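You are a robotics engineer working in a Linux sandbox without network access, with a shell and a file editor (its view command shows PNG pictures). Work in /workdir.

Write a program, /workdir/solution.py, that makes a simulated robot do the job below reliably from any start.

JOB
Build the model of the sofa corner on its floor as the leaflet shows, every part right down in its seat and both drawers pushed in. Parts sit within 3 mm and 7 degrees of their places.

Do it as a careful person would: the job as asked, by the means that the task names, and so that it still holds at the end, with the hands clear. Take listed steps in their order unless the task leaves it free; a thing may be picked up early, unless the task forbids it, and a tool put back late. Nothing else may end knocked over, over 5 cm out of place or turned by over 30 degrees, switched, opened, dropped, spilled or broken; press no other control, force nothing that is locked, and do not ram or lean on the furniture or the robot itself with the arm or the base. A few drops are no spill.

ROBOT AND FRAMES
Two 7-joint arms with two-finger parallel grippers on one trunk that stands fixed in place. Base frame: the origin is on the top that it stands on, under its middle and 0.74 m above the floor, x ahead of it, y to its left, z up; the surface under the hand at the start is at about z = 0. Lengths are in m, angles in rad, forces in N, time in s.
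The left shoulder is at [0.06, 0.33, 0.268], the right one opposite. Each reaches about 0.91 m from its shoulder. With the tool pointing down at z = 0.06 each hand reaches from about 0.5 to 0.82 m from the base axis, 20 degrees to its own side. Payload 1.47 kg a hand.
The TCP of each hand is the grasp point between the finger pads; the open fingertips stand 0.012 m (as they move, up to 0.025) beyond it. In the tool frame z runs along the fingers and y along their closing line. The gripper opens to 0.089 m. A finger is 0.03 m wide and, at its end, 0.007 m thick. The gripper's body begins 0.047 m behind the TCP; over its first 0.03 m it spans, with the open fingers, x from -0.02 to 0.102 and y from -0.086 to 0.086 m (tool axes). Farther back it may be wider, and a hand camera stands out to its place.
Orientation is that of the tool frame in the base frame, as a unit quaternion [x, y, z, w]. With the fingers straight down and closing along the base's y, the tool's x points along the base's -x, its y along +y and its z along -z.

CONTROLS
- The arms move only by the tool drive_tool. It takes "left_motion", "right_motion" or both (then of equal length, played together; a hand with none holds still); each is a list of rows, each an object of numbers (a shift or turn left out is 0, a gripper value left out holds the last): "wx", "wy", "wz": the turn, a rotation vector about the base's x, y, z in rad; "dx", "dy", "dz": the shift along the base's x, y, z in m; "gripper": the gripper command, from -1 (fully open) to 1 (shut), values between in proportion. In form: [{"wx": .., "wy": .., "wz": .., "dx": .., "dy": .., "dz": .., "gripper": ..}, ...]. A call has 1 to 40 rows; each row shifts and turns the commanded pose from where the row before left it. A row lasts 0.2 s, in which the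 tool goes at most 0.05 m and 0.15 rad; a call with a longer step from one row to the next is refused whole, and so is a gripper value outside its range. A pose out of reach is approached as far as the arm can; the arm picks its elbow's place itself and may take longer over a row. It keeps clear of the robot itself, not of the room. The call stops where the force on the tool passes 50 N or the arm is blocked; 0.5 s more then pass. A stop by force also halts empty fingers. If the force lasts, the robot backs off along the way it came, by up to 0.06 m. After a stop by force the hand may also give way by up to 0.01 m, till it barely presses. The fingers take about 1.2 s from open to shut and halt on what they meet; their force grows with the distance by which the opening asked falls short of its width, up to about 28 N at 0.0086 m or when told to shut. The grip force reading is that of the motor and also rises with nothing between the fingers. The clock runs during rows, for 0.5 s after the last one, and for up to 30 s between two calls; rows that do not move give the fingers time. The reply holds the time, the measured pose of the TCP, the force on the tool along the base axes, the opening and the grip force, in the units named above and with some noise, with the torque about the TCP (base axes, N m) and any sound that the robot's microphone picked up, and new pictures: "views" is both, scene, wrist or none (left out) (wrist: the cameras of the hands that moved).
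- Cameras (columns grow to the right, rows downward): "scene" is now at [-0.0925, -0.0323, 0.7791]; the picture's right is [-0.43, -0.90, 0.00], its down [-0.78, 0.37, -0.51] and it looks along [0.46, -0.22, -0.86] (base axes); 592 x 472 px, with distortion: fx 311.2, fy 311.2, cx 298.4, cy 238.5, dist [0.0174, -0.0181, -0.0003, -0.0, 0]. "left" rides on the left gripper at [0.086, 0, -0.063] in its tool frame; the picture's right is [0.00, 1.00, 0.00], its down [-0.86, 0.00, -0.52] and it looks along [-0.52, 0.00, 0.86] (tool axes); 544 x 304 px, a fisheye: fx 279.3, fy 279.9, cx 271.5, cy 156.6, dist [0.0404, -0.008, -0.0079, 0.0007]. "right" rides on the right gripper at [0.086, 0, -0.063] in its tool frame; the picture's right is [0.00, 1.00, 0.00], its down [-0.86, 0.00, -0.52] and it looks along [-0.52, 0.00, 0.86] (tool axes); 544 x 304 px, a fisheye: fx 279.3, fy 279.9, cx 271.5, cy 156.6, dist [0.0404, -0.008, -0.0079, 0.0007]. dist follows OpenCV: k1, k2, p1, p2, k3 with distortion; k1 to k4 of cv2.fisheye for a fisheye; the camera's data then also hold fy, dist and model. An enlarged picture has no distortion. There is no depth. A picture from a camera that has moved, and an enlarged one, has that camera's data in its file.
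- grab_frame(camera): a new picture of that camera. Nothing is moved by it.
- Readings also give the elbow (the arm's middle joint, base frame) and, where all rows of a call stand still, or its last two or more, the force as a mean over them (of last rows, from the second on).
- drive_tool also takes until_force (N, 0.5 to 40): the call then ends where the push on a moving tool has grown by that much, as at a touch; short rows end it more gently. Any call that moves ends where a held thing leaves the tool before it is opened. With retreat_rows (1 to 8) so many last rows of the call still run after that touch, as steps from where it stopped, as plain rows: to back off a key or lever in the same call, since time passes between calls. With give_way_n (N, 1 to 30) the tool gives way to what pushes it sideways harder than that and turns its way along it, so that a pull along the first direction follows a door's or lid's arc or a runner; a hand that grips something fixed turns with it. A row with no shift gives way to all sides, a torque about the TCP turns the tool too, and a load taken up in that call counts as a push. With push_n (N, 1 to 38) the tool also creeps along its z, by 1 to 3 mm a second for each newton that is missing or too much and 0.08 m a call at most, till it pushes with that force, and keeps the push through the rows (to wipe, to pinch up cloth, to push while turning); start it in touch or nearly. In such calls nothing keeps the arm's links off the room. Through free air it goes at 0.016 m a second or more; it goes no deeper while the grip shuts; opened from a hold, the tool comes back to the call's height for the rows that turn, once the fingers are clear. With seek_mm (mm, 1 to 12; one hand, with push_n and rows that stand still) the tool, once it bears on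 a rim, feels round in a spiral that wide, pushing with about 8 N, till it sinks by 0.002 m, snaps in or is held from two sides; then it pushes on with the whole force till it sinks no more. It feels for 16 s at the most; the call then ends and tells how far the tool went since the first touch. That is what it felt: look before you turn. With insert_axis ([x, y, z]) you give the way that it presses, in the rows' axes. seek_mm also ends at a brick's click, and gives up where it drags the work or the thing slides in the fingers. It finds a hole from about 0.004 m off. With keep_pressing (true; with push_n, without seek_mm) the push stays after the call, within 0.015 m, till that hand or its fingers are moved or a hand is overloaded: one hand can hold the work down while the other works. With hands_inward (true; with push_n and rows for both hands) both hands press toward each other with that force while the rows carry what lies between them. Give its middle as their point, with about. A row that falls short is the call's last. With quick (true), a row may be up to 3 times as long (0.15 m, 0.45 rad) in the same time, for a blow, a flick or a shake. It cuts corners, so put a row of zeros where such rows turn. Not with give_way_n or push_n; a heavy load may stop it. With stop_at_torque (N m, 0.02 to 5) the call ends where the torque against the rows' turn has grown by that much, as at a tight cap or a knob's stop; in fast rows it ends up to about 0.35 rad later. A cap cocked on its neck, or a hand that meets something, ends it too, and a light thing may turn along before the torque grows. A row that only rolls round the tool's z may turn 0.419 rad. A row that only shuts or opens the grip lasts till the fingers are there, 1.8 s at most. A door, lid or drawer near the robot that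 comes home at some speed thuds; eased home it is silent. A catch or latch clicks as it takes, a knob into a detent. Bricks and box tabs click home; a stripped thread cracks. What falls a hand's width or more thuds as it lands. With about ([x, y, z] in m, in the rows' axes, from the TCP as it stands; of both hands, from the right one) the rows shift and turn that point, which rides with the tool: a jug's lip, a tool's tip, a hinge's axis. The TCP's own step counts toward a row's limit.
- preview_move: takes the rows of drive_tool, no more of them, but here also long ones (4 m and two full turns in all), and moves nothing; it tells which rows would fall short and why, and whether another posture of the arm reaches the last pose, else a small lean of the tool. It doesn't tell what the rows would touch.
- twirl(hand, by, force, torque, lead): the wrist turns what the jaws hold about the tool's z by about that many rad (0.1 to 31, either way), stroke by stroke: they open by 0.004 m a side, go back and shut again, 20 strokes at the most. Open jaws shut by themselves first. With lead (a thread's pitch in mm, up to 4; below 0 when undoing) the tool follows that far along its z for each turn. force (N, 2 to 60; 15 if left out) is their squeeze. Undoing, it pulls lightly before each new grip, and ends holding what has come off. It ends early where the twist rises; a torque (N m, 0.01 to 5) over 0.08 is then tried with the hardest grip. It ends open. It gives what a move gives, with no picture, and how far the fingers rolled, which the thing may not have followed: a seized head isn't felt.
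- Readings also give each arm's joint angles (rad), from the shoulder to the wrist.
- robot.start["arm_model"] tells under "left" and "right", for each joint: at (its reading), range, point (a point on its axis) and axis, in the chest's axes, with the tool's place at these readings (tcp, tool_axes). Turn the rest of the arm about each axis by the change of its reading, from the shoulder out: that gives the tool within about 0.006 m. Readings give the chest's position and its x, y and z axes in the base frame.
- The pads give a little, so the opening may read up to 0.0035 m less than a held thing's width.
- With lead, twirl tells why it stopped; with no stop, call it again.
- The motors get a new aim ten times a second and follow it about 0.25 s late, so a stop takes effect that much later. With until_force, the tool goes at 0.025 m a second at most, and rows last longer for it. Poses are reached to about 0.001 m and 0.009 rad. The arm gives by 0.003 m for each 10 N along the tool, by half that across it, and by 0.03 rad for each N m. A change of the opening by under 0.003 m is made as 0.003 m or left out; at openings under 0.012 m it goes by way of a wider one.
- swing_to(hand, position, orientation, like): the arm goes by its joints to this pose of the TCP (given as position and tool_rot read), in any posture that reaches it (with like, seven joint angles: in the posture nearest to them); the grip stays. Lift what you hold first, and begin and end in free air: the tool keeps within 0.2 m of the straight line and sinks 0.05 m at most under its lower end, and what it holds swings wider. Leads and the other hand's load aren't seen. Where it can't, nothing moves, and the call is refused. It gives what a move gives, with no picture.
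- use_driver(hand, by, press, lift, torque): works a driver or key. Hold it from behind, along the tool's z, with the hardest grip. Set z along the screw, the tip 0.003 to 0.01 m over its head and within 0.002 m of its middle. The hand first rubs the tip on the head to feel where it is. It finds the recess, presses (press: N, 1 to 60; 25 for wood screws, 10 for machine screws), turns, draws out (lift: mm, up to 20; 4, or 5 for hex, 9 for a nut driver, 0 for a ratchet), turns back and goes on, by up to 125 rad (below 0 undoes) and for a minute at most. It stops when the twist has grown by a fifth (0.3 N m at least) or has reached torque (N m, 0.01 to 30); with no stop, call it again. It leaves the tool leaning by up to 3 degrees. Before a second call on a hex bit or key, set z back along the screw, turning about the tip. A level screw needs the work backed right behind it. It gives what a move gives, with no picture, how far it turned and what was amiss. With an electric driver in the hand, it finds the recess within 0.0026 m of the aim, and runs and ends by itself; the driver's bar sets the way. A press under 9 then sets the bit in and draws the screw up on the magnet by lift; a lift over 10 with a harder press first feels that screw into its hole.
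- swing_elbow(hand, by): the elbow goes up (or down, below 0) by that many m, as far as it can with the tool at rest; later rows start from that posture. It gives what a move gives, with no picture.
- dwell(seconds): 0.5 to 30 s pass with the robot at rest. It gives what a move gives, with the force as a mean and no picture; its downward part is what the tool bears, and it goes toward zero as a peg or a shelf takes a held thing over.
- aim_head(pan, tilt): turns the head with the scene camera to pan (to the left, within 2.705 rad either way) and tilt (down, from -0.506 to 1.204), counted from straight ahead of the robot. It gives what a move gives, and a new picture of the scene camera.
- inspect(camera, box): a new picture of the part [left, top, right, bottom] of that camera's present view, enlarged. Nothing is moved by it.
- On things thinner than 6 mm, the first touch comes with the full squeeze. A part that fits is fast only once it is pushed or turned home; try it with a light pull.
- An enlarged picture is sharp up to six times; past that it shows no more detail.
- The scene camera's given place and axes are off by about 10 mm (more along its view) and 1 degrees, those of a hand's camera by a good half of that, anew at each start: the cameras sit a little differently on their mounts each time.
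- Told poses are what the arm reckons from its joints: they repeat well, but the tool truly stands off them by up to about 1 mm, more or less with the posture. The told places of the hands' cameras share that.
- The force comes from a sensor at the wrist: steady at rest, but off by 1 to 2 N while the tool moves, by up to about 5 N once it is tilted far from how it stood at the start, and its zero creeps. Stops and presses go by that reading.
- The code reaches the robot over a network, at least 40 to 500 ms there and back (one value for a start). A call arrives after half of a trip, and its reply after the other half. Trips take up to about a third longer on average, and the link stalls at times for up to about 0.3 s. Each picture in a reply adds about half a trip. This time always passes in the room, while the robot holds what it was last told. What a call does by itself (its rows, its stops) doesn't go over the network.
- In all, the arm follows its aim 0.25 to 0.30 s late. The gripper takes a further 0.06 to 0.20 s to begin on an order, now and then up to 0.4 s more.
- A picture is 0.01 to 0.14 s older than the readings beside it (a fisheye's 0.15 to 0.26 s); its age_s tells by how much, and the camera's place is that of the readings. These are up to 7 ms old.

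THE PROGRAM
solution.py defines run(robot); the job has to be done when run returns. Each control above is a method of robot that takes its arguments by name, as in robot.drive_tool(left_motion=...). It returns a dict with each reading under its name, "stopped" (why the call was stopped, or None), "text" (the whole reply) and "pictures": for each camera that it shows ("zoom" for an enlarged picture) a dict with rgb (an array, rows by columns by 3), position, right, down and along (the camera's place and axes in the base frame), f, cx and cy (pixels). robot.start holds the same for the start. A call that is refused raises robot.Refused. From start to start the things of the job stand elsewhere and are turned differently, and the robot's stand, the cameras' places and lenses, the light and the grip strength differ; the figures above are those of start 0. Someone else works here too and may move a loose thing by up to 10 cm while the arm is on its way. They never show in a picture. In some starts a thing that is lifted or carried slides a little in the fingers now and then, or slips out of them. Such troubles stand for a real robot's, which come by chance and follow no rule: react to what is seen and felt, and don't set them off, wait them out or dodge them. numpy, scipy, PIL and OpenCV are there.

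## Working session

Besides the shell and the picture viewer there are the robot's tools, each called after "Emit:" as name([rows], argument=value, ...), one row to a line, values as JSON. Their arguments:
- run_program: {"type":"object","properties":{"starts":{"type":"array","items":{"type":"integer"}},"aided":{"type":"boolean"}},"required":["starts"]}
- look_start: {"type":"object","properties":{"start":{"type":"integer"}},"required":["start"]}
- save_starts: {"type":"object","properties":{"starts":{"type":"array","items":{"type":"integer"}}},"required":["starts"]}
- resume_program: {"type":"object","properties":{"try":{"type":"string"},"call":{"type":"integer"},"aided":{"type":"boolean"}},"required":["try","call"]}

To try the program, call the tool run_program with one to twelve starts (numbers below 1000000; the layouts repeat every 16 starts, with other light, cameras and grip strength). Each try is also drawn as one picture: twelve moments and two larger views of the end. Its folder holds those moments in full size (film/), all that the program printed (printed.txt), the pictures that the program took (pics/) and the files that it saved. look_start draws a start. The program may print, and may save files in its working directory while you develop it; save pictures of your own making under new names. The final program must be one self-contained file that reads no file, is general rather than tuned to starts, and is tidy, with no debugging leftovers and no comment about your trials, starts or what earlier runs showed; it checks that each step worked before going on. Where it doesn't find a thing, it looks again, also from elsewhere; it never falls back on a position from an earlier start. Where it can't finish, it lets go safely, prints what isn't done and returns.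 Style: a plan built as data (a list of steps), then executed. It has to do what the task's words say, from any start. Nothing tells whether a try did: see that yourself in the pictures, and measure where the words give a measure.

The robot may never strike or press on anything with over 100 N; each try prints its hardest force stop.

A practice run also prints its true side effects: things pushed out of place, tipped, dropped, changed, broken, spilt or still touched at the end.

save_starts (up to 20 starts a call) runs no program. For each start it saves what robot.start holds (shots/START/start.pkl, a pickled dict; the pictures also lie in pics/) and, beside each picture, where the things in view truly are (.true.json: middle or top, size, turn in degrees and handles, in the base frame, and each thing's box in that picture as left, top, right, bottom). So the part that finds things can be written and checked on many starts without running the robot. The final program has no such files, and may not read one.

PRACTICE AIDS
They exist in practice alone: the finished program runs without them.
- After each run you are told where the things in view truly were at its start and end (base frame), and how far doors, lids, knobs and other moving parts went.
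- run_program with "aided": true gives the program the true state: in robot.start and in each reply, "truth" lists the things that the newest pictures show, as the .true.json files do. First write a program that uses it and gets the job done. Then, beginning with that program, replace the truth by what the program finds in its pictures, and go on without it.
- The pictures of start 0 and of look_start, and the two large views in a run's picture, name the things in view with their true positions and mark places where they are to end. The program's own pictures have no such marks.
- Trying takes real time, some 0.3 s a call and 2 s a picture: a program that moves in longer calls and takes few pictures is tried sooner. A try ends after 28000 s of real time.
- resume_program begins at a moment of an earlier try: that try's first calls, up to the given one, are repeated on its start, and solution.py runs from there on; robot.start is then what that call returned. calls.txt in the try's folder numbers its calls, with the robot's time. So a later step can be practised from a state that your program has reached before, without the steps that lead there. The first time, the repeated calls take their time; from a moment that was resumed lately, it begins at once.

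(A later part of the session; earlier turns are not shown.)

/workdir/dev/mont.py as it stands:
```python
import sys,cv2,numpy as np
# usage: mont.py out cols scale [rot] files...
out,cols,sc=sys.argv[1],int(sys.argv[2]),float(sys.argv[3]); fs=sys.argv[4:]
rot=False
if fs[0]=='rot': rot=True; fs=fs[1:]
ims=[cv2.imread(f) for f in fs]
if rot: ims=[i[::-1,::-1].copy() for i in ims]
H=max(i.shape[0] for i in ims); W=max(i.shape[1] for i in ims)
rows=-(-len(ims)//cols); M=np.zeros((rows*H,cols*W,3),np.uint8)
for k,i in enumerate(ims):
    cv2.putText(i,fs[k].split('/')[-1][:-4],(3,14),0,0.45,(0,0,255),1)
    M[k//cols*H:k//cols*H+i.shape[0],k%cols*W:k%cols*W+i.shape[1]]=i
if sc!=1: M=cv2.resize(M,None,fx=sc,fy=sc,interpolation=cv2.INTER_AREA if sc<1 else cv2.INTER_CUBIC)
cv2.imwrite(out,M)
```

```bash
cd /workdir; rm -f pics/m.png; python -c "
from PIL import Image
print(Image.open('runs/046_start55/final.jpg').size)"; python dev/mont.py pics/m.png 2 0.6 runs/046_start55/final.jpg runs/046_start56/final.jpg runs/046_start57/final.jpg runs/046_start58/final.jpg; cat dev/x7.py
```

```text
(592, 476)
import pickle,time,base64,zlib
LOG=[]
np.set_printoptions(precision=2,suppress=True,linewidth=170)
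OUT=open('log.txt','w')
def say(*a):
    OUT.write(' '.join(f'{x:.2f}' if isinstance(x,float) else str(x) for x in a)+'\n'); OUT.flush()
SHOTS=[0]; TRUTH=[None]; BUILDER=[None]
def show(tag,view,things):
    im=view.rgb[...,::-1].copy()
    for t in things:
        e=Edges(view,t.kind.shape,inv(view.T)@t.pose,0.001)
        for p,k in zip(e.pixels,e.kind): cv2.circle(im,tuple(map(int,np.round(p))),1,[(0,0,255),(255,0,0),(0,255,0)][k],-1)
    SHOTS[0]+=1; name=f's{SHOTS[0]:03d}_{tag}_{things[0].kind.name.replace(" ","") if things else ""}'
    cv2.imwrite(name+'.jpg',im[::-1,::-1])
    pickle.dump(dict(view=dict({n:x for n,x in view.__dict__.items() if n not in('cover','_smooth')},cover=[([s.corners for s in sh.solids],P) for sh,P in view.cover]),
        things=[(t.kind.name,t.pose) for t in things],room=[(t.kind.name,t.pose) for t in ROOM[0].things],state=state_of(BUILDER[0])),open(name+'.pkl','wb'))
ROOM=[None]
T0=time.time()
def clock(): return round(time.time()-T0)
def describe(c):
    def tilt(T): return np.copysign(np.arccos(np.clip(-T[2,2],-1,1)),T[2,0])/DEG
    return f'{c.arm.name[0].upper()} {c.thing.kind.name} from {(c.thing.middle*1e3).round()} w{c.width*1e3:.0f} t{tilt(c.grasp):.0f}/{tilt(c.landing@c.hold):.0f} m{(c.opening-c.width)*500:.0f}/{(c.release-c.width)*500:.0f} h{(apply(c.hold,(0,0,fingertip(c.width)))*1e3).round().astype(int).tolist()} so{norm(c.standoff)*1e3:.0f}'
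def finish(b):
    fl=b.room.floor
    b.rig.turn_head(float(np.arctan2(fl.middle[1],0.45)),HEAD_TILT); v=b.rig.picture(fl.middle+0.03*UP,4)
    cv2.imwrite('final.jpg',v.rgb[...,::-1])
    pickle.dump([(t.kind.name,t.pose,t.seated) for t in b.room.things],open('room.pkl','wb'))
    say('floor pose',fl.pose[:3,3]*1e3,yaw_of(fl.pose)/DEG); print(clock(),'s')
def state_of(b):
    R=b.room
    return dict(things=[(t.kind.name,t.pose,t.seated,t.doubt,t.fallen) for t in R.things],fixtures=R.fixtures,bounds=R.bounds,wall=R.wall,sides=R.sides,
        done={n:R.things.index(t) for n,t in b.done.items() if t in R.things},lost=[R.things.index(t) for t in R.sought if t in R.things],
        arms=[(a.fix,a.table_tint,a.offsets[:40],a.mount,a.parked) for a in b.rig.arms],centres=[a.centres for a in b.rig.arms],head=(b.rig.head_fix,b.rig.table_tint),time=b.rig.reading['time_s'],truth=TRUTH[0],arm_model=b.rig.robot.start['arm_model'])
def restore(b,s):
    kinds={k.name:k for k in list(globals().values()) if isinstance(k,Kind)}; R=b.room
    R.things[:]=[Thing(kinds[k],*more) for k,*more in s['things']]
    R.fixtures,R.bounds,R.wall,R.sides=s['fixtures'],s['bounds'],s['wall'],s['sides']
    b.done={n:R.things[i] for n,i in s['done'].items()}; R.sought=[R.things[i] for i in s['lost']]
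    for a,x in zip(b.rig.arms,s['arms']): a.fix,a.table_tint,a.offsets,a.mount,a.parked=x
    b.rig.head_fix,b.rig.table_tint=s['head']
    for a,x in zip(b.rig.arms,s.get('centres',())): a.centres=x
def mark(b,step):
    BUILDER[0]=b; t=b.rig.reading['time_s']
    say('==',step.name,'t',t,clock())
    if b.worker.carry is None: pickle.dump(state_of(b),open(f'state_{t:.1f}.pkl','wb'))
_call=Rig.call
def call(self,control,**a):
    r=_call(self,control,**a)
    if r.get('truth'): TRUTH[0]=r['truth']
    return r
Rig.call=call
_ready=Builder.get_ready
def get_ready(self):
    BUILDER[0]=self
    if 'STATE' in globals(): restore(self,pickle.loads(zlib.decompress(base64.b64decode(STATE))))
    else: _ready(self)
Builder.get_ready=get_ready
class Proxy:
    def __init__(s,robot):
        s.r=robot; s.start=dict(robot.start); s.start['arm_model']=pickle.loads(zlib.decompress(base64.b64decode(STATE)))['arm_model']
        s.start['pictures']={c:robot.grab_frame(camera=c)['pictures'][c] for c in ('scene','left','right')}
        s.start.update({k:v for k,v in robot.dwell(seconds=0.5).items() if k!='pictures'})
    def __getattr__(s,n): return getattr(s.r,n)
_init=Builder.__init__
Builder.__init__=lambda self,robot:_init(self,Proxy(robot) if 'STATE' in globals() else robot)
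```

View /workdir/pics/m.png

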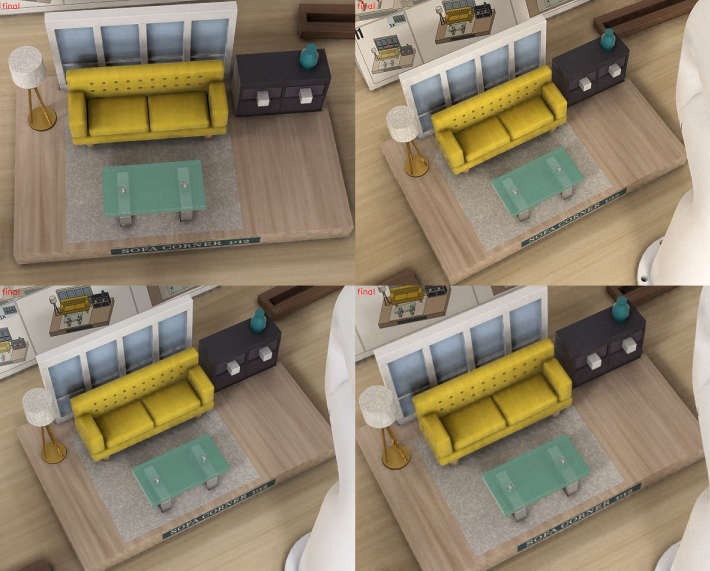

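```bash
cd /workdir; rm -f pics/m.png; python dev/mont.py pics/m.png 3 0.7 runs/046_start6{0,2,4,6,8,9}/final.jpg; for s in 55 56 57 58 60 62 64 66 68 69; do echo "--- $s"; awk '/== window/{f=1} f' runs/046_start$s/log.txt | cut -c1-170 | head -14; done
```

```text
--- 55
== window t 1208.00 1101
seat R window from [ 483. -335.   76.] w12 t0/0 m9/9 h[0, 0, 121] so22 to [406.04 -20.03  20.  ] [0. 0. 1.]
look window [0.76 2.49 0.  ] -0.08 0.97 1.00
grip 12.00 12.00 [-0.01 -0.1   0.11 -0.07 -1.   -2.72] 0.42 0.97 0.41
held window [ 0.    0.05  0.16 -0.02 -3.52  0.78] 1.00
floor [ 0.13  0.05 -0.03 -0.02  0.04  0.26] [0.16 0.2  0.55] 0.95 0.08
insert False short 0.08 off [ 0.07  1.19  0.08 -1.99 -2.94  1.34] [-0.3  1.4  3.7]
floor [-0.09 -0.17 -0.13  0.01  0.16 -0.07] [0.23 0.24 0.45] 0.73 0.32
after [-0.33 -0.11 -0.02  1.54 -3.51 -1.85] 0.99 1.00
review window 0.86/0.34 0.97/0.52 0.88/0.41 0.80/0.46 0.98/0.36 0.83/0.45 [ 0.2  -0.77 -0.38]
review base 0.99/0.34 0.00/0.00 0.99/0.36 0.99/0.43 0.99/0.14 1.00/0.27 [ 0.17 -0.78  0.26]
review back 0.97/0.70 0.99/0.54 0.88/0.74 0.95/0.69 0.97/0.42 0.90/0.66 [ 0.58 -0.79  0.17]
review sideboard 0.70/0.16 0.89/0.05 0.77/0.48 0.66/0.75 0.96/0.68 0.74/0.55 [ 0.62  0.36 -0.3 ]
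review table top 0.99/1.00 0.96/1.00 0.96/1.00 0.96/1.00 0.93/1.00 0.99/1.00 [0.88 0.27 0.07]
--- 56
== window t 1418.70 1048
seat R window from [ 453. -564.   76.] w12 t-0/-0 m9/9 h[0, 0, 121] so22 to [ 406.15 -219.35   20.  ] [0. 0. 1.]
look window [0.07 0.71 0.  ] 0.03 0.95 1.00
grip 12.00 12.00 [-0.    0.01  0.03  0.01 -0.19  1.89] 0.22 1.00 0.48
held window [-0.   -0.03  0.07 -0.   -1.42  0.42] 1.00
floor [-0.47 -0.11 -0.12  0.03 -0.11  0.06] [0.17 0.18 0.55] 0.94 0.09
insert False short 0.42 off [ 1.06 -0.07  0.42  0.9   1.44 -3.56] [-1.1 -0.5  4.3]
floor [-0.05  0.32 -0.47  0.41 -0.46  0.28] [0.26 0.19 0.45] 0.77 0.34
after [-0.31  0.07 -0.1  -1.02  0.53 -1.16] 0.99 1.00
review window 0.87/0.32 0.98/0.59 0.92/0.58 0.86/0.42 0.99/0.25 1.00/0.41 [ 0.15 -0.27  0.16]
review base 0.99/0.35 0.00/0.00 1.00/0.10 0.99/0.43 0.99/0.31 0.99/0.27 [0.55 0.96 0.03]
review back 0.97/0.69 0.98/0.60 0.74/0.82 0.97/0.57 0.93/0.78 0.99/0.83 [0.21 0.36 0.11]
review sideboard 0.77/0.14 0.99/0.08 0.95/0.48 0.65/0.74 0.98/0.49 0.93/0.53 [0.24 0.43 0.03]
review pad 0.98/1.00 0.99/0.51 0.95/0.67 0.94/0.85 1.00/0.44 0.95/0.65 [ 0.04  0.84 -0.66]
--- 57
== window t 1378.60 1166
seat R window from [ 462. -586.   76.] w12 t-0/-0 m9/9 h[0, 0, 121] so22 to [ 405.74 -219.83   20.  ] [0. 0. 1.]
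look window [ 0.08 -0.42  0.  ] -0.14 0.99 1.00
grip 12.20 12.00 [ 0.    0.02 -0.    0.01  0.1  -0.83] 0.15 0.99 0.50
held window [-0.   -0.03  0.   -0.02 -0.21 -0.02] 0.99
floor [ 0.48  0.08  0.09 -0.06  0.08 -0.39] [0.17 0.18 0.55] 0.92 0.08
insert False short 0.57 off [ 1.03  0.45  0.57 -0.97  7.03  2.74] [-1.1  0.8  3.4]
floor [ 0.11  0.06  0.21 -0.12  0.08  0.03] [0.26 0.19 0.44] 0.85 0.33
after [-0.47  0.08  0.03 -0.97  2.65  2.27] 0.99 1.00
review window 0.74/0.35 0.96/0.61 0.83/0.63 0.77/0.43 0.97/0.24 0.99/0.41 [ 0.11 -0.32 -0.32]
review base 0.99/0.35 0.00/0.00 1.00/0.12 0.99/0.44 0.99/0.28 0.99/0.27 [ 0.32  0.03 -0.27]
review back 0.94/0.69 0.91/1.00 0.68/0.61 0.93/0.53 0.89/0.74 0.99/0.82 [-0.18 -0.58  0.04]
review table top 0.99/1.00 0.94/1.00 0.92/1.00 0.79/1.00 0.82/1.00 0.89/1.00 [ 0.6  -0.39 -0.14]
review pad 0.92/1.00 0.95/0.51 0.93/0.72 0.93/0.83 0.99/0.45 0.94/0.65 [-0.4  -0.14 -0.87]
--- 58
== window t 1855.70 1406
seat R window from [ 461. -568.   76.] w12 t-0/-0 m9/9 h[0, 0, 121] so22 to [ 405.95 -220.45   20.  ] [0. 0. 1.]
look window [0.05 0.2  0.  ] 0.09 0.99 1.00
grip 11.90 12.00 [ 0.    0.01  0.02  0.   -0.11 -1.29] -0.00 0.99 0.43
held window [-0.   -0.05  0.05 -0.03 -1.29  0.15] 1.00
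floor [-0.06  0.13 -0.08  0.   -0.07 -0.21] [0.18 0.18 0.54] 0.92 0.09
insert True short 8.71 off [ 0.07  0.9   8.71 -3.29 -1.37  5.09] [-0.4  1.1  0. ]
held window [-0.   -0.02 -0.03 -0.02  0.88  0.38] 1.00
floor [-0.09 -0.07 -0.02 -0.   -0.02 -0.07] [0.18 0.18 0.55] 0.92 0.09
insert True short 5.68 off [ 0.5   0.08  5.68  0.02  0.04 -3.91] [-0.2  1.1  1.1]
seek [  3.1    1.48   4.48   2.85   5.68 -12.41] None
held window [ 0.   -0.   -0.   -0.    0.1   1.29] 0.49 [-1.88  0.43] 0.78 [ 0.67 75.84] 1.00
TROUBLE the window has shifted in the fingers
== window t 1912.50 1435
--- 60
== window t 1215.60 1126
seat R window from [ 466. -325.   76.] w12 t0/0 m9/9 h[0, 0, 121] so22 to [405.88  29.82  20.  ] [0. 0. 1.]
look window [ 0.87  0.6  -0.  ] 0.01 0.99 1.00
grip 12.20 12.00 [ 0.   -0.06  0.07 -0.03 -0.67  1.48] -0.16 0.96 0.56
held window [-0.    0.04  0.14  0.01 -3.24  0.62] 1.00
floor [ 0.01  0.1   0.1  -0.04 -0.08  0.24] [0.16 0.18 0.53] 0.95 0.08
insert False short 0.19 off [-0.06  0.53  0.19 -3.54 -1.46 -2.76] [-0.6 -0.2  2. ]
floor [ 0.15 -0.18  0.07 -0.03 -0.15  0.1 ] [0.24 0.25 0.46] 0.69 0.33
after [ 0.18 -0.08 -0.09  1.1   2.38 -0.17] 0.98 1.00
review window 0.91/0.39 0.98/0.51 0.91/0.46 0.88/0.52 0.99/0.38 0.90/0.36 [0.41 0.21 0.15]
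review base 1.00/0.34 0.00/0.00 0.93/0.36 0.98/0.43 1.00/0.11 1.00/0.28 [ 0.74 -0.73  0.16]
review back 0.97/0.69 0.99/0.56 0.89/0.73 0.94/0.71 0.97/0.44 0.92/0.69 [ 0.14 -0.2  -0.02]
review sideboard 0.73/0.26 0.99/0.04 0.76/0.50 0.63/0.69 0.97/0.67 0.75/0.61 [ 0.1  -0.64 -0.19]
review table top 0.99/1.00 0.97/1.00 0.95/1.00 0.97/0.95 0.92/0.96 0.99/0.99 [ 0.16 -0.38  0.08]
--- 62
== window t 870.30 923
seat R window from [ 463. -562.   76.] w12 t-0/-0 m9/9 h[0, 0, 121] so22 to [ 405.75 -220.25   20.  ] [0. 0. 1.]
look window [0.01 0.68 0.  ] 0.05 0.94 1.00
grip 11.90 12.00 [-0.    0.04  0.03  0.02 -0.17  1.08] 0.12 1.00 0.37
held window [-0.    0.01  0.06  0.02 -1.12 -0.32] 0.94
floor [ 0.07 -0.14  0.09 -0.01  0.03 -0.73] [0.17 0.17 0.47] 0.93 0.09
insert False short 0.65 off [ 0.63  0.07  0.65  0.68 -0.05  2.95] [-0.3 -1.2  3.5]
floor [-0.14 -0.4  -0.21  0.15 -0.24 -0.43] [0.24 0.23 0.44] 0.62 0.32
after [-0.42 -0.07 -0.08  1.    2.51  2.18] 0.99 1.00
review window 0.72/0.32 0.96/0.58 0.88/0.57 0.81/0.40 0.98/0.25 1.00/0.40 [ 0.24 -0.37 -0.15]
review base 0.99/0.35 0.00/0.00 0.99/0.11 0.99/0.43 0.99/0.31 0.96/0.26 [ 1.    0.48 -0.1 ]
review back 0.96/0.69 0.98/0.62 0.67/0.86 0.95/0.59 0.82/0.81 0.98/0.81 [0.71 0.33 0.15]
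review sideboard 0.65/0.11 0.00/0.00 0.95/0.46 0.58/0.74 0.98/0.49 0.92/0.70 [ 0.69  0.31 -0.05]
review table top 0.99/1.00 0.94/1.00 0.93/1.00 0.85/1.00 0.87/1.00 0.94/1.00 [0.79 0.54 0.06]
--- 64
== window t 1400.50 1114
seat R window from [ 449. -586.   76.] w12 t-0/-0 m9/9 h[0, 0, 121] so22 to [ 405.32 -219.96   20.  ] [0. 0. 1.]
look window [ 0.37  0.59 -0.  ] 0.10 0.95 1.00
grip 12.00 12.00 [-0.01  0.17  0.02  0.06 -0.17  2.7 ] 0.05 0.99 0.43
held window [ 0.   -0.05  0.05 -0.05 -1.19 -0.74] 0.99
floor [-0.36 -0.23  0.01 -0.02 -0.01  0.23] [0.18 0.17 0.56] 0.91 0.10
insert True short 7.45 off [ 0.74  0.78  7.45 -0.01  1.39  3.56] [-0.1  2.8  0.1]
held window [ 0.   -0.03  0.03 -0.03 -0.55 -1.64] 0.99
floor [-0.28 -0.27  0.02 -0.04  0.01  0.05] [0.17 0.17 0.54] 0.90 0.10
insert True short 7.91 off [ 0.51  1.07  7.91  0.52 -1.44 -1.68] [0.3 4.4 2.3]
seek [  0.71   1.07  -0.29 -17.85   2.81   1.14] stopped in row 2 (right hand): it sank and bears again, or is held from two sides; the commanded pose is now the measured
floor [-0.05 -0.53 -0.06  0.06 -0.1  -0.07] [0.27 0.27 0.45] 0.85 0.23
after [-0.05 -0.16 -0.11  2.19  6.3   1.23] 0.99 1.00
review window 0.76/0.32 0.97/0.61 0.89/0.58 0.73/0.42 0.98/0.25 1.00/0.40 [ 0.34  0.18 -0.36]
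--- 66
== window t 1203.70 1037
seat R window from [ 458. -562.   76.] w12 t-0/-0 m9/9 h[0, 0, 121] so22 to [ 406.61 -219.55   20.  ] [0. 0. 1.]
look window [ 0.45 -0.    0.  ] -0.71 0.94 1.00
grip 12.00 12.00 [ 0.    0.09  0.03  0.04 -0.25 -0.64] 0.45 0.99 0.37
held window [-0.    0.02  0.06 -0.   -1.42 -0.39] 0.99
floor [-0.18 -0.02 -0.17  0.14 -0.2   0.06] [0.18 0.16 0.49] 0.91 0.10
insert False short 0.32 off [ 0.66 -0.09  0.32  4.55  1.5   3.1 ] [-0.6 -0.2  3.3]
floor [-0.49  0.29 -0.43  0.4  -0.45 -0.23] [0.25 0.27 0.46] 0.74 0.24
after [-0.35  0.12  0.05 -1.72 -0.26  0.45] 0.99 1.00
review window 0.82/0.30 0.96/0.59 0.89/0.58 0.81/0.41 0.98/0.29 1.00/0.41 [ 0.18 -0.41  0.05]
review base 0.99/0.35 0.00/0.00 1.00/0.32 0.99/0.43 0.99/0.29 0.99/0.27 [ 0.5   0.6  -0.49]
review back 0.96/0.66 0.99/0.57 0.73/0.59 0.97/0.64 0.63/0.87 0.99/0.81 [0.36 0.55 0.1 ]
review sideboard 0.72/0.06 0.99/0.03 0.95/0.44 0.73/0.67 0.94/0.51 0.97/0.51 [ 1.19 -0.5  -0.13]
review table top 0.99/1.00 0.95/1.00 0.89/1.00 0.82/1.00 0.82/1.00 0.94/1.00 [ 0.11  0.81 -0.25]
--- 68
== window t 1050.10 1070
seat R window from [ 472. -303.   76.] w12 t0/0 m9/9 h[0, 0, 121] so22 to [406.26  80.07  20.  ] [0. 0. 1.]
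look window [-0.19 -0.46  0.  ] -0.06 0.96 0.63
grip 11.90 12.00 [ 0.01 -0.02 -0.   -0.19 -0.1   1.84] 0.38 0.99 0.19
held window [-0.    0.08 -0.   -1.38  0.71  0.34] 0.99
floor [-0.08  0.18 -0.08  0.03  0.07 -2.02] [0.16 0.18 0.62] 0.91 0.07
insert True short 9.04 off [ 0.29 -0.58  9.04  3.32  1.29 -3.1 ] [-1.1 -1.9 -0.8]
held window [ 0.   -0.02  0.02  3.38 -0.02 -2.48] 0.92
floor [-0.18  0.13 -0.07 -0.02  0.02 -1.37] [0.17 0.14 0.68] 0.96 0.12
insert True short 9.60 off [ 0.17  0.27  9.6  -5.13 -3.86  0.14] [-1.5 -1.3 -1.3]
seek [-0.83 -1.33  0.4   3.36 -6.69 -4.09] stopped in row 2 (right hand): it sank and bears again, or is held from two sides; the commanded pose is now the measured one
floor [-0.22 -0.27 -0.31  0.2   0.29 -3.09] [0.23 0.2  0.44] 0.88 0.33
after [-0.41  0.02 -0.01 -0.12 -3.33 -4.59] 1.00 1.00
review window 0.98/0.49 0.89/0.42 0.99/0.42 0.90/0.48 0.98/0.35 0.90/0.35 [-0.15 -0.97 -0.11]
--- 69
== window t 1131.80 1031
seat R window from [ 490. -639.   76.] w12 t-0/-0 m9/9 h[0, 0, 121] so22 to [ 356.19 -270.42   20.  ] [0. 0. 1.]
look window [-0.17  0.1   0.  ] 0.07 0.95 1.00
grip 12.10 12.00 [-0.    0.14  0.02  0.05 -0.16  0.5 ] 0.11 0.99 0.53
held window [-0.   -0.06  0.03 -0.07 -0.82  0.3 ] 0.99
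floor [ 0.1  -0.49 -0.12  0.04 -0.08  0.42] [0.17 0.15 0.51] 0.89 0.10
insert False short 0.52 off [0.93 0.   0.52 1.2  4.3  1.29] [-1.9  0.8  4. ]
floor [-0.14 -0.2  -0.08  0.12 -0.09  0.27] [0.26 0.26 0.46] 0.81 0.24
after [-0.58  0.04 -0.05 -0.89  1.07  2.38] 0.99 1.00
review window 0.81/0.33 0.99/0.66 0.84/0.57 0.94/0.39 1.00/0.39 0.88/0.56 [ 0.06 -0.37 -0.12]
review base 0.99/0.35 0.00/0.00 1.00/0.10 0.99/0.12 0.98/0.32 0.99/0.41 [ 0.87 -0.18  0.74]
review back 0.96/0.70 0.97/1.00 0.94/0.80 0.88/1.00 0.99/0.91 0.93/0.71 [ 1.22  0.19 -0.03]
review sideboard 0.71/0.12 0.94/0.11 0.91/0.51 0.95/0.76 0.95/0.55 0.56/0.70 [ 0.17 -0.25 -0.34]
review table top 0.99/0.84 0.93/0.99 0.93/1.00 0.85/1.00 0.95/1.00 0.97/0.86 [ 0.6  -0.06 -0.08]
```

View /workdir/pics/m.png

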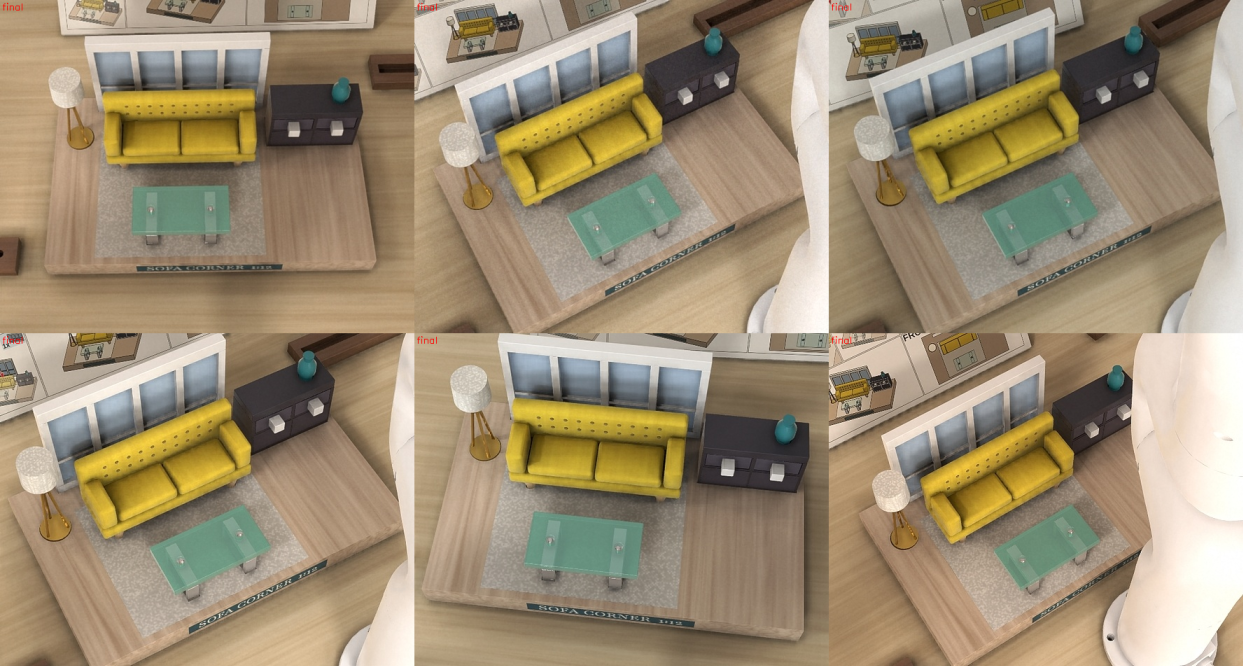

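```bash
cd /workdir; awk '/== window/{f=1} f' runs/046_start58/log.txt | grep -v '^review' | cut -c1-200 | head -70; echo; cat src/j_work.py
```

```text
== window t 1855.70 1406
seat R window from [ 461. -568.   76.] w12 t-0/-0 m9/9 h[0, 0, 121] so22 to [ 405.95 -220.45   20.  ] [0. 0. 1.]
look window [0.05 0.2  0.  ] 0.09 0.99 1.00
grip 11.90 12.00 [ 0.    0.01  0.02  0.   -0.11 -1.29] -0.00 0.99 0.43
held window [-0.   -0.05  0.05 -0.03 -1.29  0.15] 1.00
floor [-0.06  0.13 -0.08  0.   -0.07 -0.21] [0.18 0.18 0.54] 0.92 0.09
insert True short 8.71 off [ 0.07  0.9   8.71 -3.29 -1.37  5.09] [-0.4  1.1  0. ]
held window [-0.   -0.02 -0.03 -0.02  0.88  0.38] 1.00
floor [-0.09 -0.07 -0.02 -0.   -0.02 -0.07] [0.18 0.18 0.55] 0.92 0.09
insert True short 5.68 off [ 0.5   0.08  5.68  0.02  0.04 -3.91] [-0.2  1.1  1.1]
seek [  3.1    1.48   4.48   2.85   5.68 -12.41] None
held window [ 0.   -0.   -0.   -0.    0.1   1.29] 0.49 [-1.88  0.43] 0.78 [ 0.67 75.84] 1.00
TROUBLE the window has shifted in the fingers
== window t 1912.50 1435
held window [-0.    0.05 -0.    0.04  0.11  0.68] 0.64 [0.37 0.13] 0.64 [-0.93 46.36] 1.00
set down [ 0.05  0.25  4.08 -0.27 -5.05 -2.89]
TROUBLE the window may have toppled
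== window t 1924.40 1440
found window [ 458.63 -557.83   92.06] [-0.05  0.03  1.  ] 91.13 ([0.6, 0.56, 0.28], 0.62)
== window t 1961.80 1463
seat R window from [ 459. -558.   92.] w12 t-3/0 m9/9 h[0, 0, 121] so22 to [ 405.95 -220.45   20.  ] [0. 0. 1.]
look window [ 0.25 -7.4   0.  ] -0.02 0.50 1.00
TROUBLE the window is not where it was seen
== window t 1982.50 1468
found window [ 459.77 -580.76   76.88] [ 0.   -0.04  1.  ] 88.12 ([0.35, 0.21, 0.32], 0.59)
== window t 2017.70 1490
seat R window from [ 460. -581.   77.] w12 t-2/-0 m9/9 h[0, 0, 119] so22 to [ 405.95 -220.45   20.  ] [0. 0. 1.]
look window [4.25 7.35 0.  ] 3.54 0.78 0.57
grip 11.90 12.00 [ 0.   -0.09 -0.   -0.05  0.    0.91] -0.00 0.55 0.45
held window [-0.   -0.03 -5.32 -0.05  0.55 -3.44] 0.58 [-5.32  0.55] 0.72 [-3.68 55.33] 1.00
floor [-0.22 -0.06  0.1  -0.02 -0.07  0.36] [0.16 0.18 0.56] 0.92 0.09
insert True short 4.78 off [ 0.28  1.01  4.78  2.14 -2.94  3.07] [-1.1  1.8  0.2]
held window [ 0.    0.09 -0.    0.14  0.33 -0.31] 0.80 [-0.24  0.41] 0.85 [ 1.25 32.67] 1.00
floor [ 0.01 -0.21  0.1  -0.01 -0.07 -0.12] [0.15 0.19 0.55] 0.91 0.08
insert True short 6.88 off [ 0.53 -0.43  6.88 -0.36  0.05 -3.2 ] [-0.4  1.2  1.2]
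seek [  2.23   2.27   5.88   3.89   7.12 -11.67] None
held window [-0.   -0.13  4.89 -0.32  0.08 -0.65] 0.51 [4.89 0.08] 0.85 [ -0.25 -80.01] 1.00
floor [ 0.05  0.14  0.06 -0.05 -0.04  0.12] [0.16 0.19 0.54] 0.94 0.09
insert False short 0.94 off [ 0.44  1.52  0.94  3.92 -4.57 -1.38] [-2.3  0.4  4.3]
floor [ 0.07 -0.1  -0.09  0.08  0.07  0.4 ] [0.24 0.28 0.45] 0.83 0.25
after [-0.1   0.07  0.15 -0.84  0.35 -4.11] 0.71 1.00
TROUBLE the window is not clearly seen in its seat
== window t 2100.80 1538
at seat window [ -0.44  -1.64   0.09 -19.46 -15.15  -1.76] 0.37 0.74
caught [  0.53  -2.27   5.97 -56.37   8.55  -1.63] 0.67
found window [ 407.15 -226.66  106.  ] [0. 0. 1.] 90.08 ([0.28, 0.53, 0.51, 0.48, 0.65], 0.58)
== window t 2218.00 1617
== window t 2325.00 1649
seat L window from [ 407. -219.   95.] w12 t3/0 m9/9 h[0, 0, 121] so22 to [ 405.95 -220.45   20.  ] [0. 0. 1.]
look window [-1.33 -8.12 -0.  ] 0.12 0.96 1.00
grip 11.90 12.00 [ 0.06  0.03  0.04 -0.01 -0.02 -1.47] -0.13 0.99 0.65
held window [-0.   -0.    0.06  0.   -1.49 -0.14] 1.00
floor [ 0.06 -0.25 -0.09  0.03 -0.03  1.1 ] [0.17 0.16 0.5 ] 0.91 0.09
insert False short 1.01 off [ 0.51  0.    1.01  0.99  1.36 -1.42] [-0.4  0.8  3. ]
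floor [ 0.1  -0.15 -0.41  0.36 -0.51  0.74] [0.27 0.23 0.46] 0.71 0.35
after [ 0.58  0.06  0.02 -0.92 -4.31 -0.78] 0.98 1.00
floor pose [ 339.95 -220.39    0.  ] -90.05



# ---------------------------------------------------------------------------
# Picking up, carrying and seating
# ---------------------------------------------------------------------------

LIGHT, TOUCH, FIRM = 2.5, 5.0, 12.0     # N: the sofa and the lamp rock under more than a touch
CREEP = 1.2 * MM        # a row's length where a touch is expected
LOW_HOVER = 7 * MM      # how far before the mouth of the seat the last picture is taken
SEATED = 1.5 * MM       # how far short of the end of its way a part may stop
ENTERED = 2.5 * MM      # from this depth on a round part stands in its seat
SAG = 20 * MM           # how far a part may have slid in the fingers unseen
PECKS = np.array([(0, 0), (0, 0), (1.3, 0), (-1.3, 0), (0, 1.1), (0, -1.1)]) * MM
NOSED, BORNE = 5.5 * MM, 20 * MM        # how deep a drawer is past the rim of its opening, and where it lies level in it unheld
HIGH, MIDWAY, LOW = 1.1 * MM, 0.5 * MM, -0.1 * MM       # how far over the floor of the opening a drawer enters, goes on, and leaves
SIDEBOARD_HEIGHT = 78 * MM
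ROCKED = 3.2 * MM       # how far the sideboard's top goes back at most under a drawer that enters


def fit_held(view, kind, hold, slack, cover, start=(0,) * 6, steps=None, settled=lambda hold: hold):
    """Fit a held part's shifts along the pads, across them and down, and its turns about these; returns the hold and the fit.

    settled sets each hold that is tried right by what else is known of it.
    """
    down = unit(-view.tool[2, :3] * (1, 0, 1))
    axes = frame(turn=np.c_[np.cross((0, 1, 0), down), (0, 1, 0), down]) @ frame((0, 0, 0.015))

    def changed(x):
        return settled(hold @ axes @ inv(axes @ twist(x)))

    search = None if steps is None else (steps, steps.max(0) @ np.repeat((1, 2 * kind.shape.radius), 3) + 2 * MM, 0.6 * MM)
    found = fit([view], kind.shape, lambda v, x: inv(changed(x) @ inv(v.tool) @ v.T), start, np.array(slack) * MM, cover, search, (0.7, 0.4, 0.3))
    return changed(found.x), found


def refit_held(view, kind, hold, cover):
    """The hold as a picture shows it: as it was, slid down, or also tipped in the fingers; and the fit.

    One picture tells these only roughly, so a change has to be many times its standard error.
    """
    best = fit_held(view, kind, hold, (0.3, 0.4, 0.3, 4, 6, 8), cover)
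    notes = [best[1].match]
    for tips, (give, tip), freedom, times in (((0,), (0.4, 6), 2, 4), ((-0.14, 0, 0.14), (0.6, 70), 4, 6)):
        if best[1].match > 0.88:
            break
        steps = grid((0, 1), (0, 1), (4 * MM, 1 * MM), (0, 1), (tip * MM, 0.02), (0, 1))
        moved = max((fit_held(view, kind, hold, (give, 0.4, 5, 5, tip, 8), cover, (0, 0, sag * MM, 0, turn, 0), steps)
                     for sag in (1, 9, 17) for turn in tips), key=lambda pair: pair[1].evidence)
        if moved[1].match > best[1].match + 0.12 and abs(moved[1].x[freedom]) > times * moved[1].spread[freedom]:
            best = moved
        notes += [moved[1].x[[2, 4]] * 1e3, moved[1].match]
    say("held", kind.name, best[1].x * 1e3, *notes)
    return best


def holding(carry):
    return abs(carry.arm.gap - carry.width + 1.5 * MM) < 3.5 * MM


def check_hold(carry):
    """Note where the carried part is now; raises Lost if it has left the fingers."""
    carry.thing.pose = carry.arm.tool @ inv(carry.hold)
    if not holding(carry) or "left the tool" in (carry.arm.rig.reading["stopped"] or ""):
        say("slip", carry.arm.gap * 1e3, carry.arm.rig.reading["stopped"], carry.thing.middle * 1e3)
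        raise Lost(carry.thing, "slipped out of the fingers")


class Blocked(Trouble):
    """A carry can't be done in the way planned."""

    def __init__(self, carry, what, blame):
        super().__init__(f"the {carry.arm.name} hand can't {what} the {carry.thing.kind.name} that way", blame)


class Worker:
    """Does the handling of one part at a time."""

    def __init__(self, room, mover):
        self.room, self.mover = room, mover
        self.carry = None       # the carry under way, from shutting the fingers to opening them

    def free_hand(self):
        """Put back what a hand still holds after a mishap."""
        carry, self.carry = self.carry, None
        if carry and holding(carry):
            check_hold(carry)
            self.put_back(carry)

    def look_at(self, arm, thing):
        """Set the pose of a loose thing right from a picture close by; False if the picture doesn't bear it out."""
        view = arm.picture(thing.middle, thing.kind.shape.radius + 0.035)
        found, result = refit(thing, [view], self.room.cover([thing]), 8 * MM, 10 * DEG)
        say("look", thing.kind.name, (found.middle - thing.middle) * 1e3, yaw_of(found.pose @ inv(thing.pose)) / DEG, result.match, result.seen)
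        show("look", view, [found])
        if result.match < SURE - 0.1 * min(self.room.times_lost(found), 2):
            return False
        thing.pose = found.pose
        return True

    def approach(self, carry):
        try:
            arrived = self.mover.visit(carry.arm, raised(carry.grasp, carry.look), carry.opening)
        except Trouble as trouble:
            print(f"On the way to the {carry.thing.kind.name}: {trouble}.")
            arrived = False
        if not arrived:
            raise Blocked(carry, "reach", carry.stances[:1])

    def pick(self, carry):
        """Take hold of the part from above it; its hold in the carry is then the measured one."""
        arm, thing, planned = carry.arm, carry.thing, carry.grasp
        if not self.look_at(arm, thing):
            raise Lost(thing, "is not where it was seen", carry.stances[:1])
        gaps = carry.width, carry.opening
        for other in self.room.loose():
            if other is not thing and hand_room(carry.grasp[None], gaps, other.blocks)[0] < 6 * MM:
                self.look_at(arm, other)
        change = step_between(planned, carry.grasp)
        if norm(change[:3]) > 0.012 or norm(change[3:]) > 0.25 or hand_room(carry.grasp[None], gaps, self.room.blocks([thing]))[0] < 1 * MM:
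            raise Trouble(f"the {thing.kind.name} needs another grasp")
        if not arm.can_follow([raised(carry.grasp, carry.look - 0.012), carry.grasp]):
            raise Blocked(carry, "reach", carry.stances[:1])
        arm.drive(raised(carry.grasp, carry.look - 0.012), rest=0)
        if arm.drive(carry.grasp, pace=0.005, until_force=TOUCH) and norm(step_between(carry.grasp, arm.tool)[:3]) > 1.5 * MM:
            say("stopped", step_between(carry.grasp, arm.tool) * 1e3, arm.force, arm.read("ft_torque"))
            arm.drive(raised(carry.grasp, carry.look))
            raise Lost(thing, "could not be reached without a touch", carry.stances[:1])
        thing.pose, carry.spin = thing.pose @ carry.spin, np.eye(4)
        self.grip(carry)

    def shove(self, carry):
        """Bear on the part's top or on the ground behind it with the shut fingers, and move them along."""
        arm, start, end = carry.arm, carry.grasp, carry.landing @ carry.hold
        if not arm.can_follow([start, end]):
            raise Blocked(carry, "reach", carry.stances[:1])
        arm.drive(raised(start, 0.01), pace=0.02, rest=0, until_force=TOUCH)
        if arm.drive(raised(start, -0.01), pace=2 * MM, rest=0, until_force=3.0):
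            arm.drive(shifted(arm.aim, end[:3, 3] - start[:3, 3]), pace=3 * MM, push_n=5)
            carry.thing.pose = carry.landing
        arm.drive(raised(arm.aim, carry.look), pace=0.015)

    def grip(self, carry):
        """Shut the fingers, which square and centre the part, and measure where along the pads it sits."""
        arm, thing = carry.arm, carry.thing
        arm.set_gap(0.0)
        view = arm.picture(thing.middle, thing.kind.shape.radius + 0.008)
        off = step_between(np.eye(4), inv(thing.pose @ carry.hold) @ view.tool)
        expected = carry.hold @ twist(off * (1, 0, 1, 0, 1, 0) - (0, np.median(arm.centres), 0, 0, 0, 0))
        steps = grid((2.5 * MM, 0.5 * MM), (0.5 * MM, 0.5 * MM), *[(0, 1)] * 4)
        hold, result = fit_held(view, thing.kind, expected, (1.5, 0.4, 0.3, 3, 4, 6), self.room.cover([thing]), steps=steps)
        say("grip", arm.gap * 1e3, carry.width * 1e3, result.x * 1e3, np.median(arm.centres) * 1e3, result.match, result.seen)
        show("grip", view, [Thing(thing.kind, view.tool @ inv(hold))])
        if not holding(carry) or (result.seen >= 0.15 and result.match < 0.45):
            self.let_go(arm, min(max(carry.opening, arm.gap + 8 * MM), OPEN), carry.look * UP)
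            raise Lost(thing, "could not be gripped", carry.stances[:1])
        if result.match > 0.85 and result.spread[1] < 0.2 * MM:
            arm.centres.append(np.median(arm.centres) + result.x[1])
        carry.hold = hold if result.seen >= 0.15 else expected
        thing.pose = carry.origin = view.tool @ inv(carry.hold)
        self.carry = carry

    def let_go(self, arm, gap, away):
        arm.set_gap(gap)
        self.carry = None
        arm.drive(shifted(arm.aim, away), pace=0.015)

    def transport(self, carry, pose):
        """Carry the part to a pose; False if there is no way."""
        try:
            arrived = self.mover.go(carry.arm, pose @ carry.hold, carry.width, (carry.thing, inv(carry.hold)))
        except Trouble as trouble:
            print(f"On the way with the {carry.thing.kind.name}: {trouble}.")
            arrived = False
        check_hold(carry)
        return arrived

    def bring(self, carry):
        """Carry the part to just before its landing."""
        stances = carry.stances
        if not carry.lined_up and not self.transport(carry, shifted(carry.landing, carry.standoff)):
            raise Blocked(carry, "carry", stances)

    def put_back(self, carry):
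        """Stand the part where it was taken from or, if there is no way there, on what is under it."""
        if norm(carry.thing.pose[:3, 3] - carry.origin[:3, 3]) < 3 * MM or self.transport(carry, raised(carry.origin, SAG + 5 * MM)):
            self.set_down(carry, carry.origin, carry.opening)
        else:
            self.set_down(carry, raised(carry.thing.pose, -carry.thing.corners[:, 2].min()), carry.opening)
            raise Lost(carry.thing, "had to be left on the way")

    def set_down(self, carry, pose, release):
        """Lower the carried part from above a pose till it touches, and let go."""
        arm, thing = carry.arm, carry.thing
        view = arm.picture(thing.middle, thing.kind.shape.radius + 0.03)
        carry.hold, result = refit_held(view, thing.kind, carry.hold, ())
        goal, leeway = pose @ carry.hold, 4 * MM if result.match > FAIR else SAG
        if arm.aim[2, 3] < goal[2, 3] + leeway or not arm.drive(raised(goal, leeway), pace=0.005, until_force=TOUCH):
            arm.drive(raised(goal, -leeway), pace=CREEP, rest=0, until_force=LIGHT)
        check_hold(carry)
        say("set down", step_between(goal, arm.tool) * 1e3)
        thing.pose = pose
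        self.let_go(arm, release, 0.04 * UP)
        if result.match < SURE or abs(result.x[4]) > 0.04:
            raise Lost(thing, "may have toppled")

    def sight(self, view, thing, carrier):
        """The carrier's pose as this view shows it, where the camera's own errors are those for the part."""
        floor = self.room.floor
        error, result = floor_error(view, floor.pose, self.room.cover([floor]))
        seen = error @ floor.pose
        say("floor", result.x * 1e3, result.spread[:3] * 1e3, result.match, result.seen)
        if carrier is not floor:
            cover = [(shape, error @ pose) for shape, pose in self.room.cover([carrier, thing])] + [(thing.kind.shape, thing.pose)]
            slack = np.array([1.5, 1.5, 0.4, 2, 2, 1e-3 if carrier.kind.turns == ROUND else 10]) * MM
            seen, result = fit_near(view, carrier.kind.shape, error @ carrier.pose, slack, cover)
            say("carrier", result.x * 1e3, result.spread[:3] * 1e3, result.match, result.seen)
            if result.seen > 0.1 and result.match < 0.55:
                raise Disturbed(f"the {carrier.kind.name} doesn't look as it did")
        return seen

    def sight_held(self, carry):
        """A picture of the carried part and its seat, by which the hold is set right."""
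        arm, thing = carry.arm, carry.thing
        check_hold(carry)
        view = arm.picture(carry.landing[:3, 3], 0.11)
        carry.hold, result = refit_held(view, thing.kind, carry.hold, self.room.cover([thing]))
        thing.pose = view.tool @ inv(carry.hold)
        show("seat", view, [thing])
        if result.seen > 0.1 and result.match < FAIR:
            raise Trouble(f"the {thing.kind.name} has shifted in the fingers", carry.stances[1:])
        return view

    def sight_seat(self, carry, carrier):
        """The tool frame at which the held part is in its seat, from a picture of both."""
        return self.sight(self.sight_held(carry), carry.thing, carrier) @ inv(carrier.pose) @ carry.landing @ carry.hold

    def peck(self, carry, carrier, depth):
        """Lower the carried part into its seat, trying a little to each side if need be; False if it doesn't go in.

        A round part sinks home by itself once it has entered. It tips in the fingers when dragged, so only flat ones feel for the seat.
        """
        arm, goal = carry.arm, self.sight_seat(carry, carrier)
        if carry.standoff[2] > depth + LOW_HOVER + 6 * MM:
            arm.drive(raised(goal, carry.standoff[2] - 3 * MM), rest=0)
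            arm.drive(raised(goal, depth + LOW_HOVER), pace=0.005, rest=2, until_force=TOUCH)
            goal = self.sight_seat(carry, carrier)
        is_round, firm, sideways = carry.thing.kind.turns == ROUND, carrier.kind is FLOOR, unit(np.cross(UP, goal[:3, 1]))
        force = TOUCH if not firm else FIRM if is_round else (TOUCH + FIRM) / 2
        for count, aside in enumerate(PECKS):
            aim = shifted(goal, aside @ [sideways, np.cross(sideways, UP)])
            arm.drive(raised(aim, depth + 6 * MM), raised(aim, depth + 2.5 * MM), pace=0.005, until_force=force)
            check_hold(carry)
            stopped = arm.drive(raised(aim, (-1.5 if firm else -3) * MM), pace=CREEP, rest=0, until_force=force)
            check_hold(carry)
            short = arm.tool[2, 3] - goal[2, 3]
            say("insert", bool(stopped), "short", short * 1e3, "off", step_between(goal, arm.tool) * 1e3, arm.force)
            if count and firm and not is_round and short > SEATED:
                arm.play([{}] * 2, push_n=10, seek_mm=3, insert_axis=[0, 0, -1])
                check_hold(carry)
                short = arm.tool[2, 3] - goal[2, 3]
                say("seek", step_between(goal, arm.tool) * 1e3, arm.rig.reading["stopped"])
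            if short < (depth - ENTERED if is_round else SEATED):
                return True
            arm.drive(raised(arm.aim, max(depth - short, 0) + LOW_HOVER), pace=0.004, rest=2)
            goal = self.sight_seat(carry, carrier)
        return False

    def lower_in(self, carry, carrier, depth):
        """Stand the carried part in its seat, and let go."""
        try:
            if not self.peck(carry, carrier, depth):
                carry.thing.doubt = True
                raise Disturbed(f"the {carry.thing.kind.name} doesn't go into its seat", carry.stances[1:])
        except Trouble:
            carry.arm.drive(raised(carry.landing, carry.standoff[2] + 5 * MM) @ carry.hold, pace=0.01)
            raise
        self.let_go(carry.arm, carry.release, 0.012 * UP)

    def sight_top(self, view, sideboard):
        """The sideboard's pose as the outline of its top shows it from close above, or None."""
        steps = grid((2.5 * MM, 0.5 * MM), (7 * MM, 0.5 * MM), *[(0, 1)] * 3, (0.01, 0.01))
        cover = [(thing.kind.shape, thing.pose) for thing in self.room.of(VASE)]
        result = fit([view], SIDEBOARD_TOP, lambda v, x: inv(v.T) @ sideboard.pose @ twist(x), np.zeros(6),
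                     np.array([1.5, 4, 0.1, 0.5, 0.5, 10]) * MM, cover, (steps, 9 * MM, 0.4 * MM), (0.7, 0.4, 0.4))
        say("top", result.x * 1e3, result.match, result.seen)
        show("top", view, [Thing(SIDEBOARD, sideboard.pose @ twist(result.x))])
        return sideboard.pose @ twist(result.x) if result.match > 0.5 else None

    def feel_hold(self, carry, sideboard):
        """Set the hold on a drawer right by a touch on the free half of the sideboard's top, and its tilt by a picture.

        Returns the picture if it bears the touch out.
        """
        arm, start, top = carry.arm, carry.arm.aim, sideboard.pose @ frame((-24 * MM, -5.5 * MM, SIDEBOARD_HEIGHT))
        over = raised(top @ carry.hold, 10 * MM)
        up, sideways = (axis * (axis @ (over - start)[:3, 3]) for axis in (UP, top[:3, 0]))
        corners = [shifted(start, up), shifted(start, up + sideways)]
        arm.drive(*corners, over, rest=0)
        touched = arm.drive(raised(top @ carry.hold, -4 * MM), pace=CREEP, rest=0, until_force=LIGHT)
        touch = arm.tool
        arm.drive(over, *corners[::-1], start, rest=2)
        check_hold(carry)
        if not touched:
            raise Disturbed("the sideboard's top is not to be felt")

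        def settled(hold):
            return raised(hold, Thing(DRAWER, touch @ inv(hold)).corners[:, 2].min() - top[2, 3])

        say("touch", (settled(carry.hold) - carry.hold)[2, 3] * 1e3)
        view = arm.picture(carry.landing[:3, 3], 0.11)
        steps = grid((1 * MM, 0.5 * MM), *[(0, 1)] * 3, (0.06, 0.01), (0, 1))
        carry.hold, result = fit_held(view, DRAWER, carry.hold, (1, 0.4, 0.1, 4, 40, 8), self.room.cover([carry.thing]), steps=steps, settled=settled)
        say("tilt", result.x * 1e3, result.spread[4] * 1e3, result.match)
        show("tilt", view, [Thing(DRAWER, view.tool @ inv(carry.hold))])
        return view if result.match > SURE or result.seen < 0.1 else None

    def nose_in(self, carry, sideboard, entry):
        """Bring the end of a held drawer into its opening; returns the tool frame at which the drawer is home.

        The sideboard is light enough to go along with a drawer that rubs in it. It then tips clear
        of one that enters a little high, and of one that leaves a little low.
        """
        arm, way = carry.arm, unit(entry)
        for aside in np.outer((0, 0, 0.7 * MM, -0.7 * MM), np.cross(way, UP)):
            self.sight_held(carry)
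            view = self.feel_hold(carry, sideboard)
            if view is None:
                continue
            before = self.sight_top(view, sideboard)
            if before is None:
                break
            mouth = shifted(before @ inv(sideboard.pose) @ carry.landing @ carry.hold, aside - entry)
            arm.drive(shifted(mouth, HIGH * UP - 8 * MM * way), shifted(mouth, HIGH * UP - 3 * MM * way))
            stopped = arm.drive(shifted(mouth, HIGH * UP + NOSED * way), pace=CREEP, rest=2, until_force=LIGHT)
            check_hold(carry)
            after = self.sight_top(arm.picture(carry.landing[:3, 3], 0.11), sideboard)
            say("nose", bool(stopped), step_between(mouth, arm.tool) * 1e3, arm.force, after is not None and step_between(before, after)[:3] @ way * 1e3)
            if not stopped and after is not None and step_between(before, after)[:3] @ way < ROCKED:
                return shifted(mouth, entry)
            back = (arm.tool[:3, 3] - mouth[:3, 3]) @ way - 1.2 * MM
            arm.drive([shifted(mouth, LOW * UP + back * way), shifted(mouth, LOW * UP - 0.012 * way)], pace=2 * MM, rest=2)
        raise Disturbed("the drawer doesn't go into the sideboard", carry.stances[1:])

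    def slide_in(self, carry, sideboard, entry):
        """Slide a drawer in till it rests in the sideboard, let go, and push it home by its knob with the shut fingers.

        If it droops, the fingers lift the knob as they begin to push.
        """
        arm, way, home = carry.arm, unit(entry), carry.landing @ carry.hold
        if (home[:3, 3] - arm.tool[:3, 3]) @ way > norm(entry):
            home = self.nose_in(carry, sideboard, entry)
            stopped = arm.drive([shifted(home, share * BORNE * way - entry + MIDWAY * UP) for share in (0.5, 1)], pace=CREEP, until_force=LIGHT)
            say("borne", bool(stopped), step_between(home, arm.tool) * 1e3, arm.force)
        backs = np.arange(0, 40, 0.5) * MM
        clear = hand_room(np.array([frame((0, -back, 0)) @ carry.hold for back in backs]), [0.0], DRAWER.blocks) > 0
        behind, ahead = backs[clear.argmax()], (home[:3, 3] - arm.tool[:3, 3]) @ way
        self.let_go(arm, carry.release, -(behind + 4 * MM) * way)
        arm.set_gap(0.0)
        push = [shifted(arm.aim, 4 * MM * way), *(shifted(home, (past - behind) * way + MIDWAY * UP) for past in (-0.6 * ahead, 1 * MM))]
        stopped = arm.drive(push, pace=2 * MM, until_force=LIGHT)
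        say("pushed", bool(stopped), behind * 1e3, step_between(home, arm.tool) * 1e3, arm.force)
        arm.drive(shifted(arm.aim, -0.012 * way), rest=0)

    def seat(self, carry, carrier, entry):
        """Put the carried part home and let go; its pose is then the one that a last picture shows."""
        arm, thing = carry.arm, carry.thing
        if is_level(entry):
            self.slide_in(carry, carrier, entry)
        else:
            self.lower_in(carry, carrier, norm(entry))
        thing.pose = carry.landing
        arm.drive(raised(arm.aim, 0.04), rest=2)
        view = arm.picture(thing.middle, max(thing.kind.shape.radius + 0.03, 0.09))
        error = self.sight(view, thing, self.room.floor) @ inv(self.room.floor.pose)
        cover = [(shape, error @ pose) for shape, pose in self.room.cover([thing])]
        slack = np.array([2, 2, 1, 20, 20, 1e-3 if thing.kind.turns == ROUND else 20]) * MM
        pose, result = fit_freely(view, thing.kind.seated_shape, error @ carry.landing, slack, (1.5, 1, 0.6, 0.4), cover)
        say("after", result.x * 1e3, result.match, result.seen)
        show("after", view, [Thing(thing.kind, pose)])
        if result.match < SURE or result.seen < 0.1 or norm(result.x[:3]) > 2 * MM:
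            raise Lost(thing, "is not clearly seen in its seat")
        thing.pose = inv(error) @ pose
```

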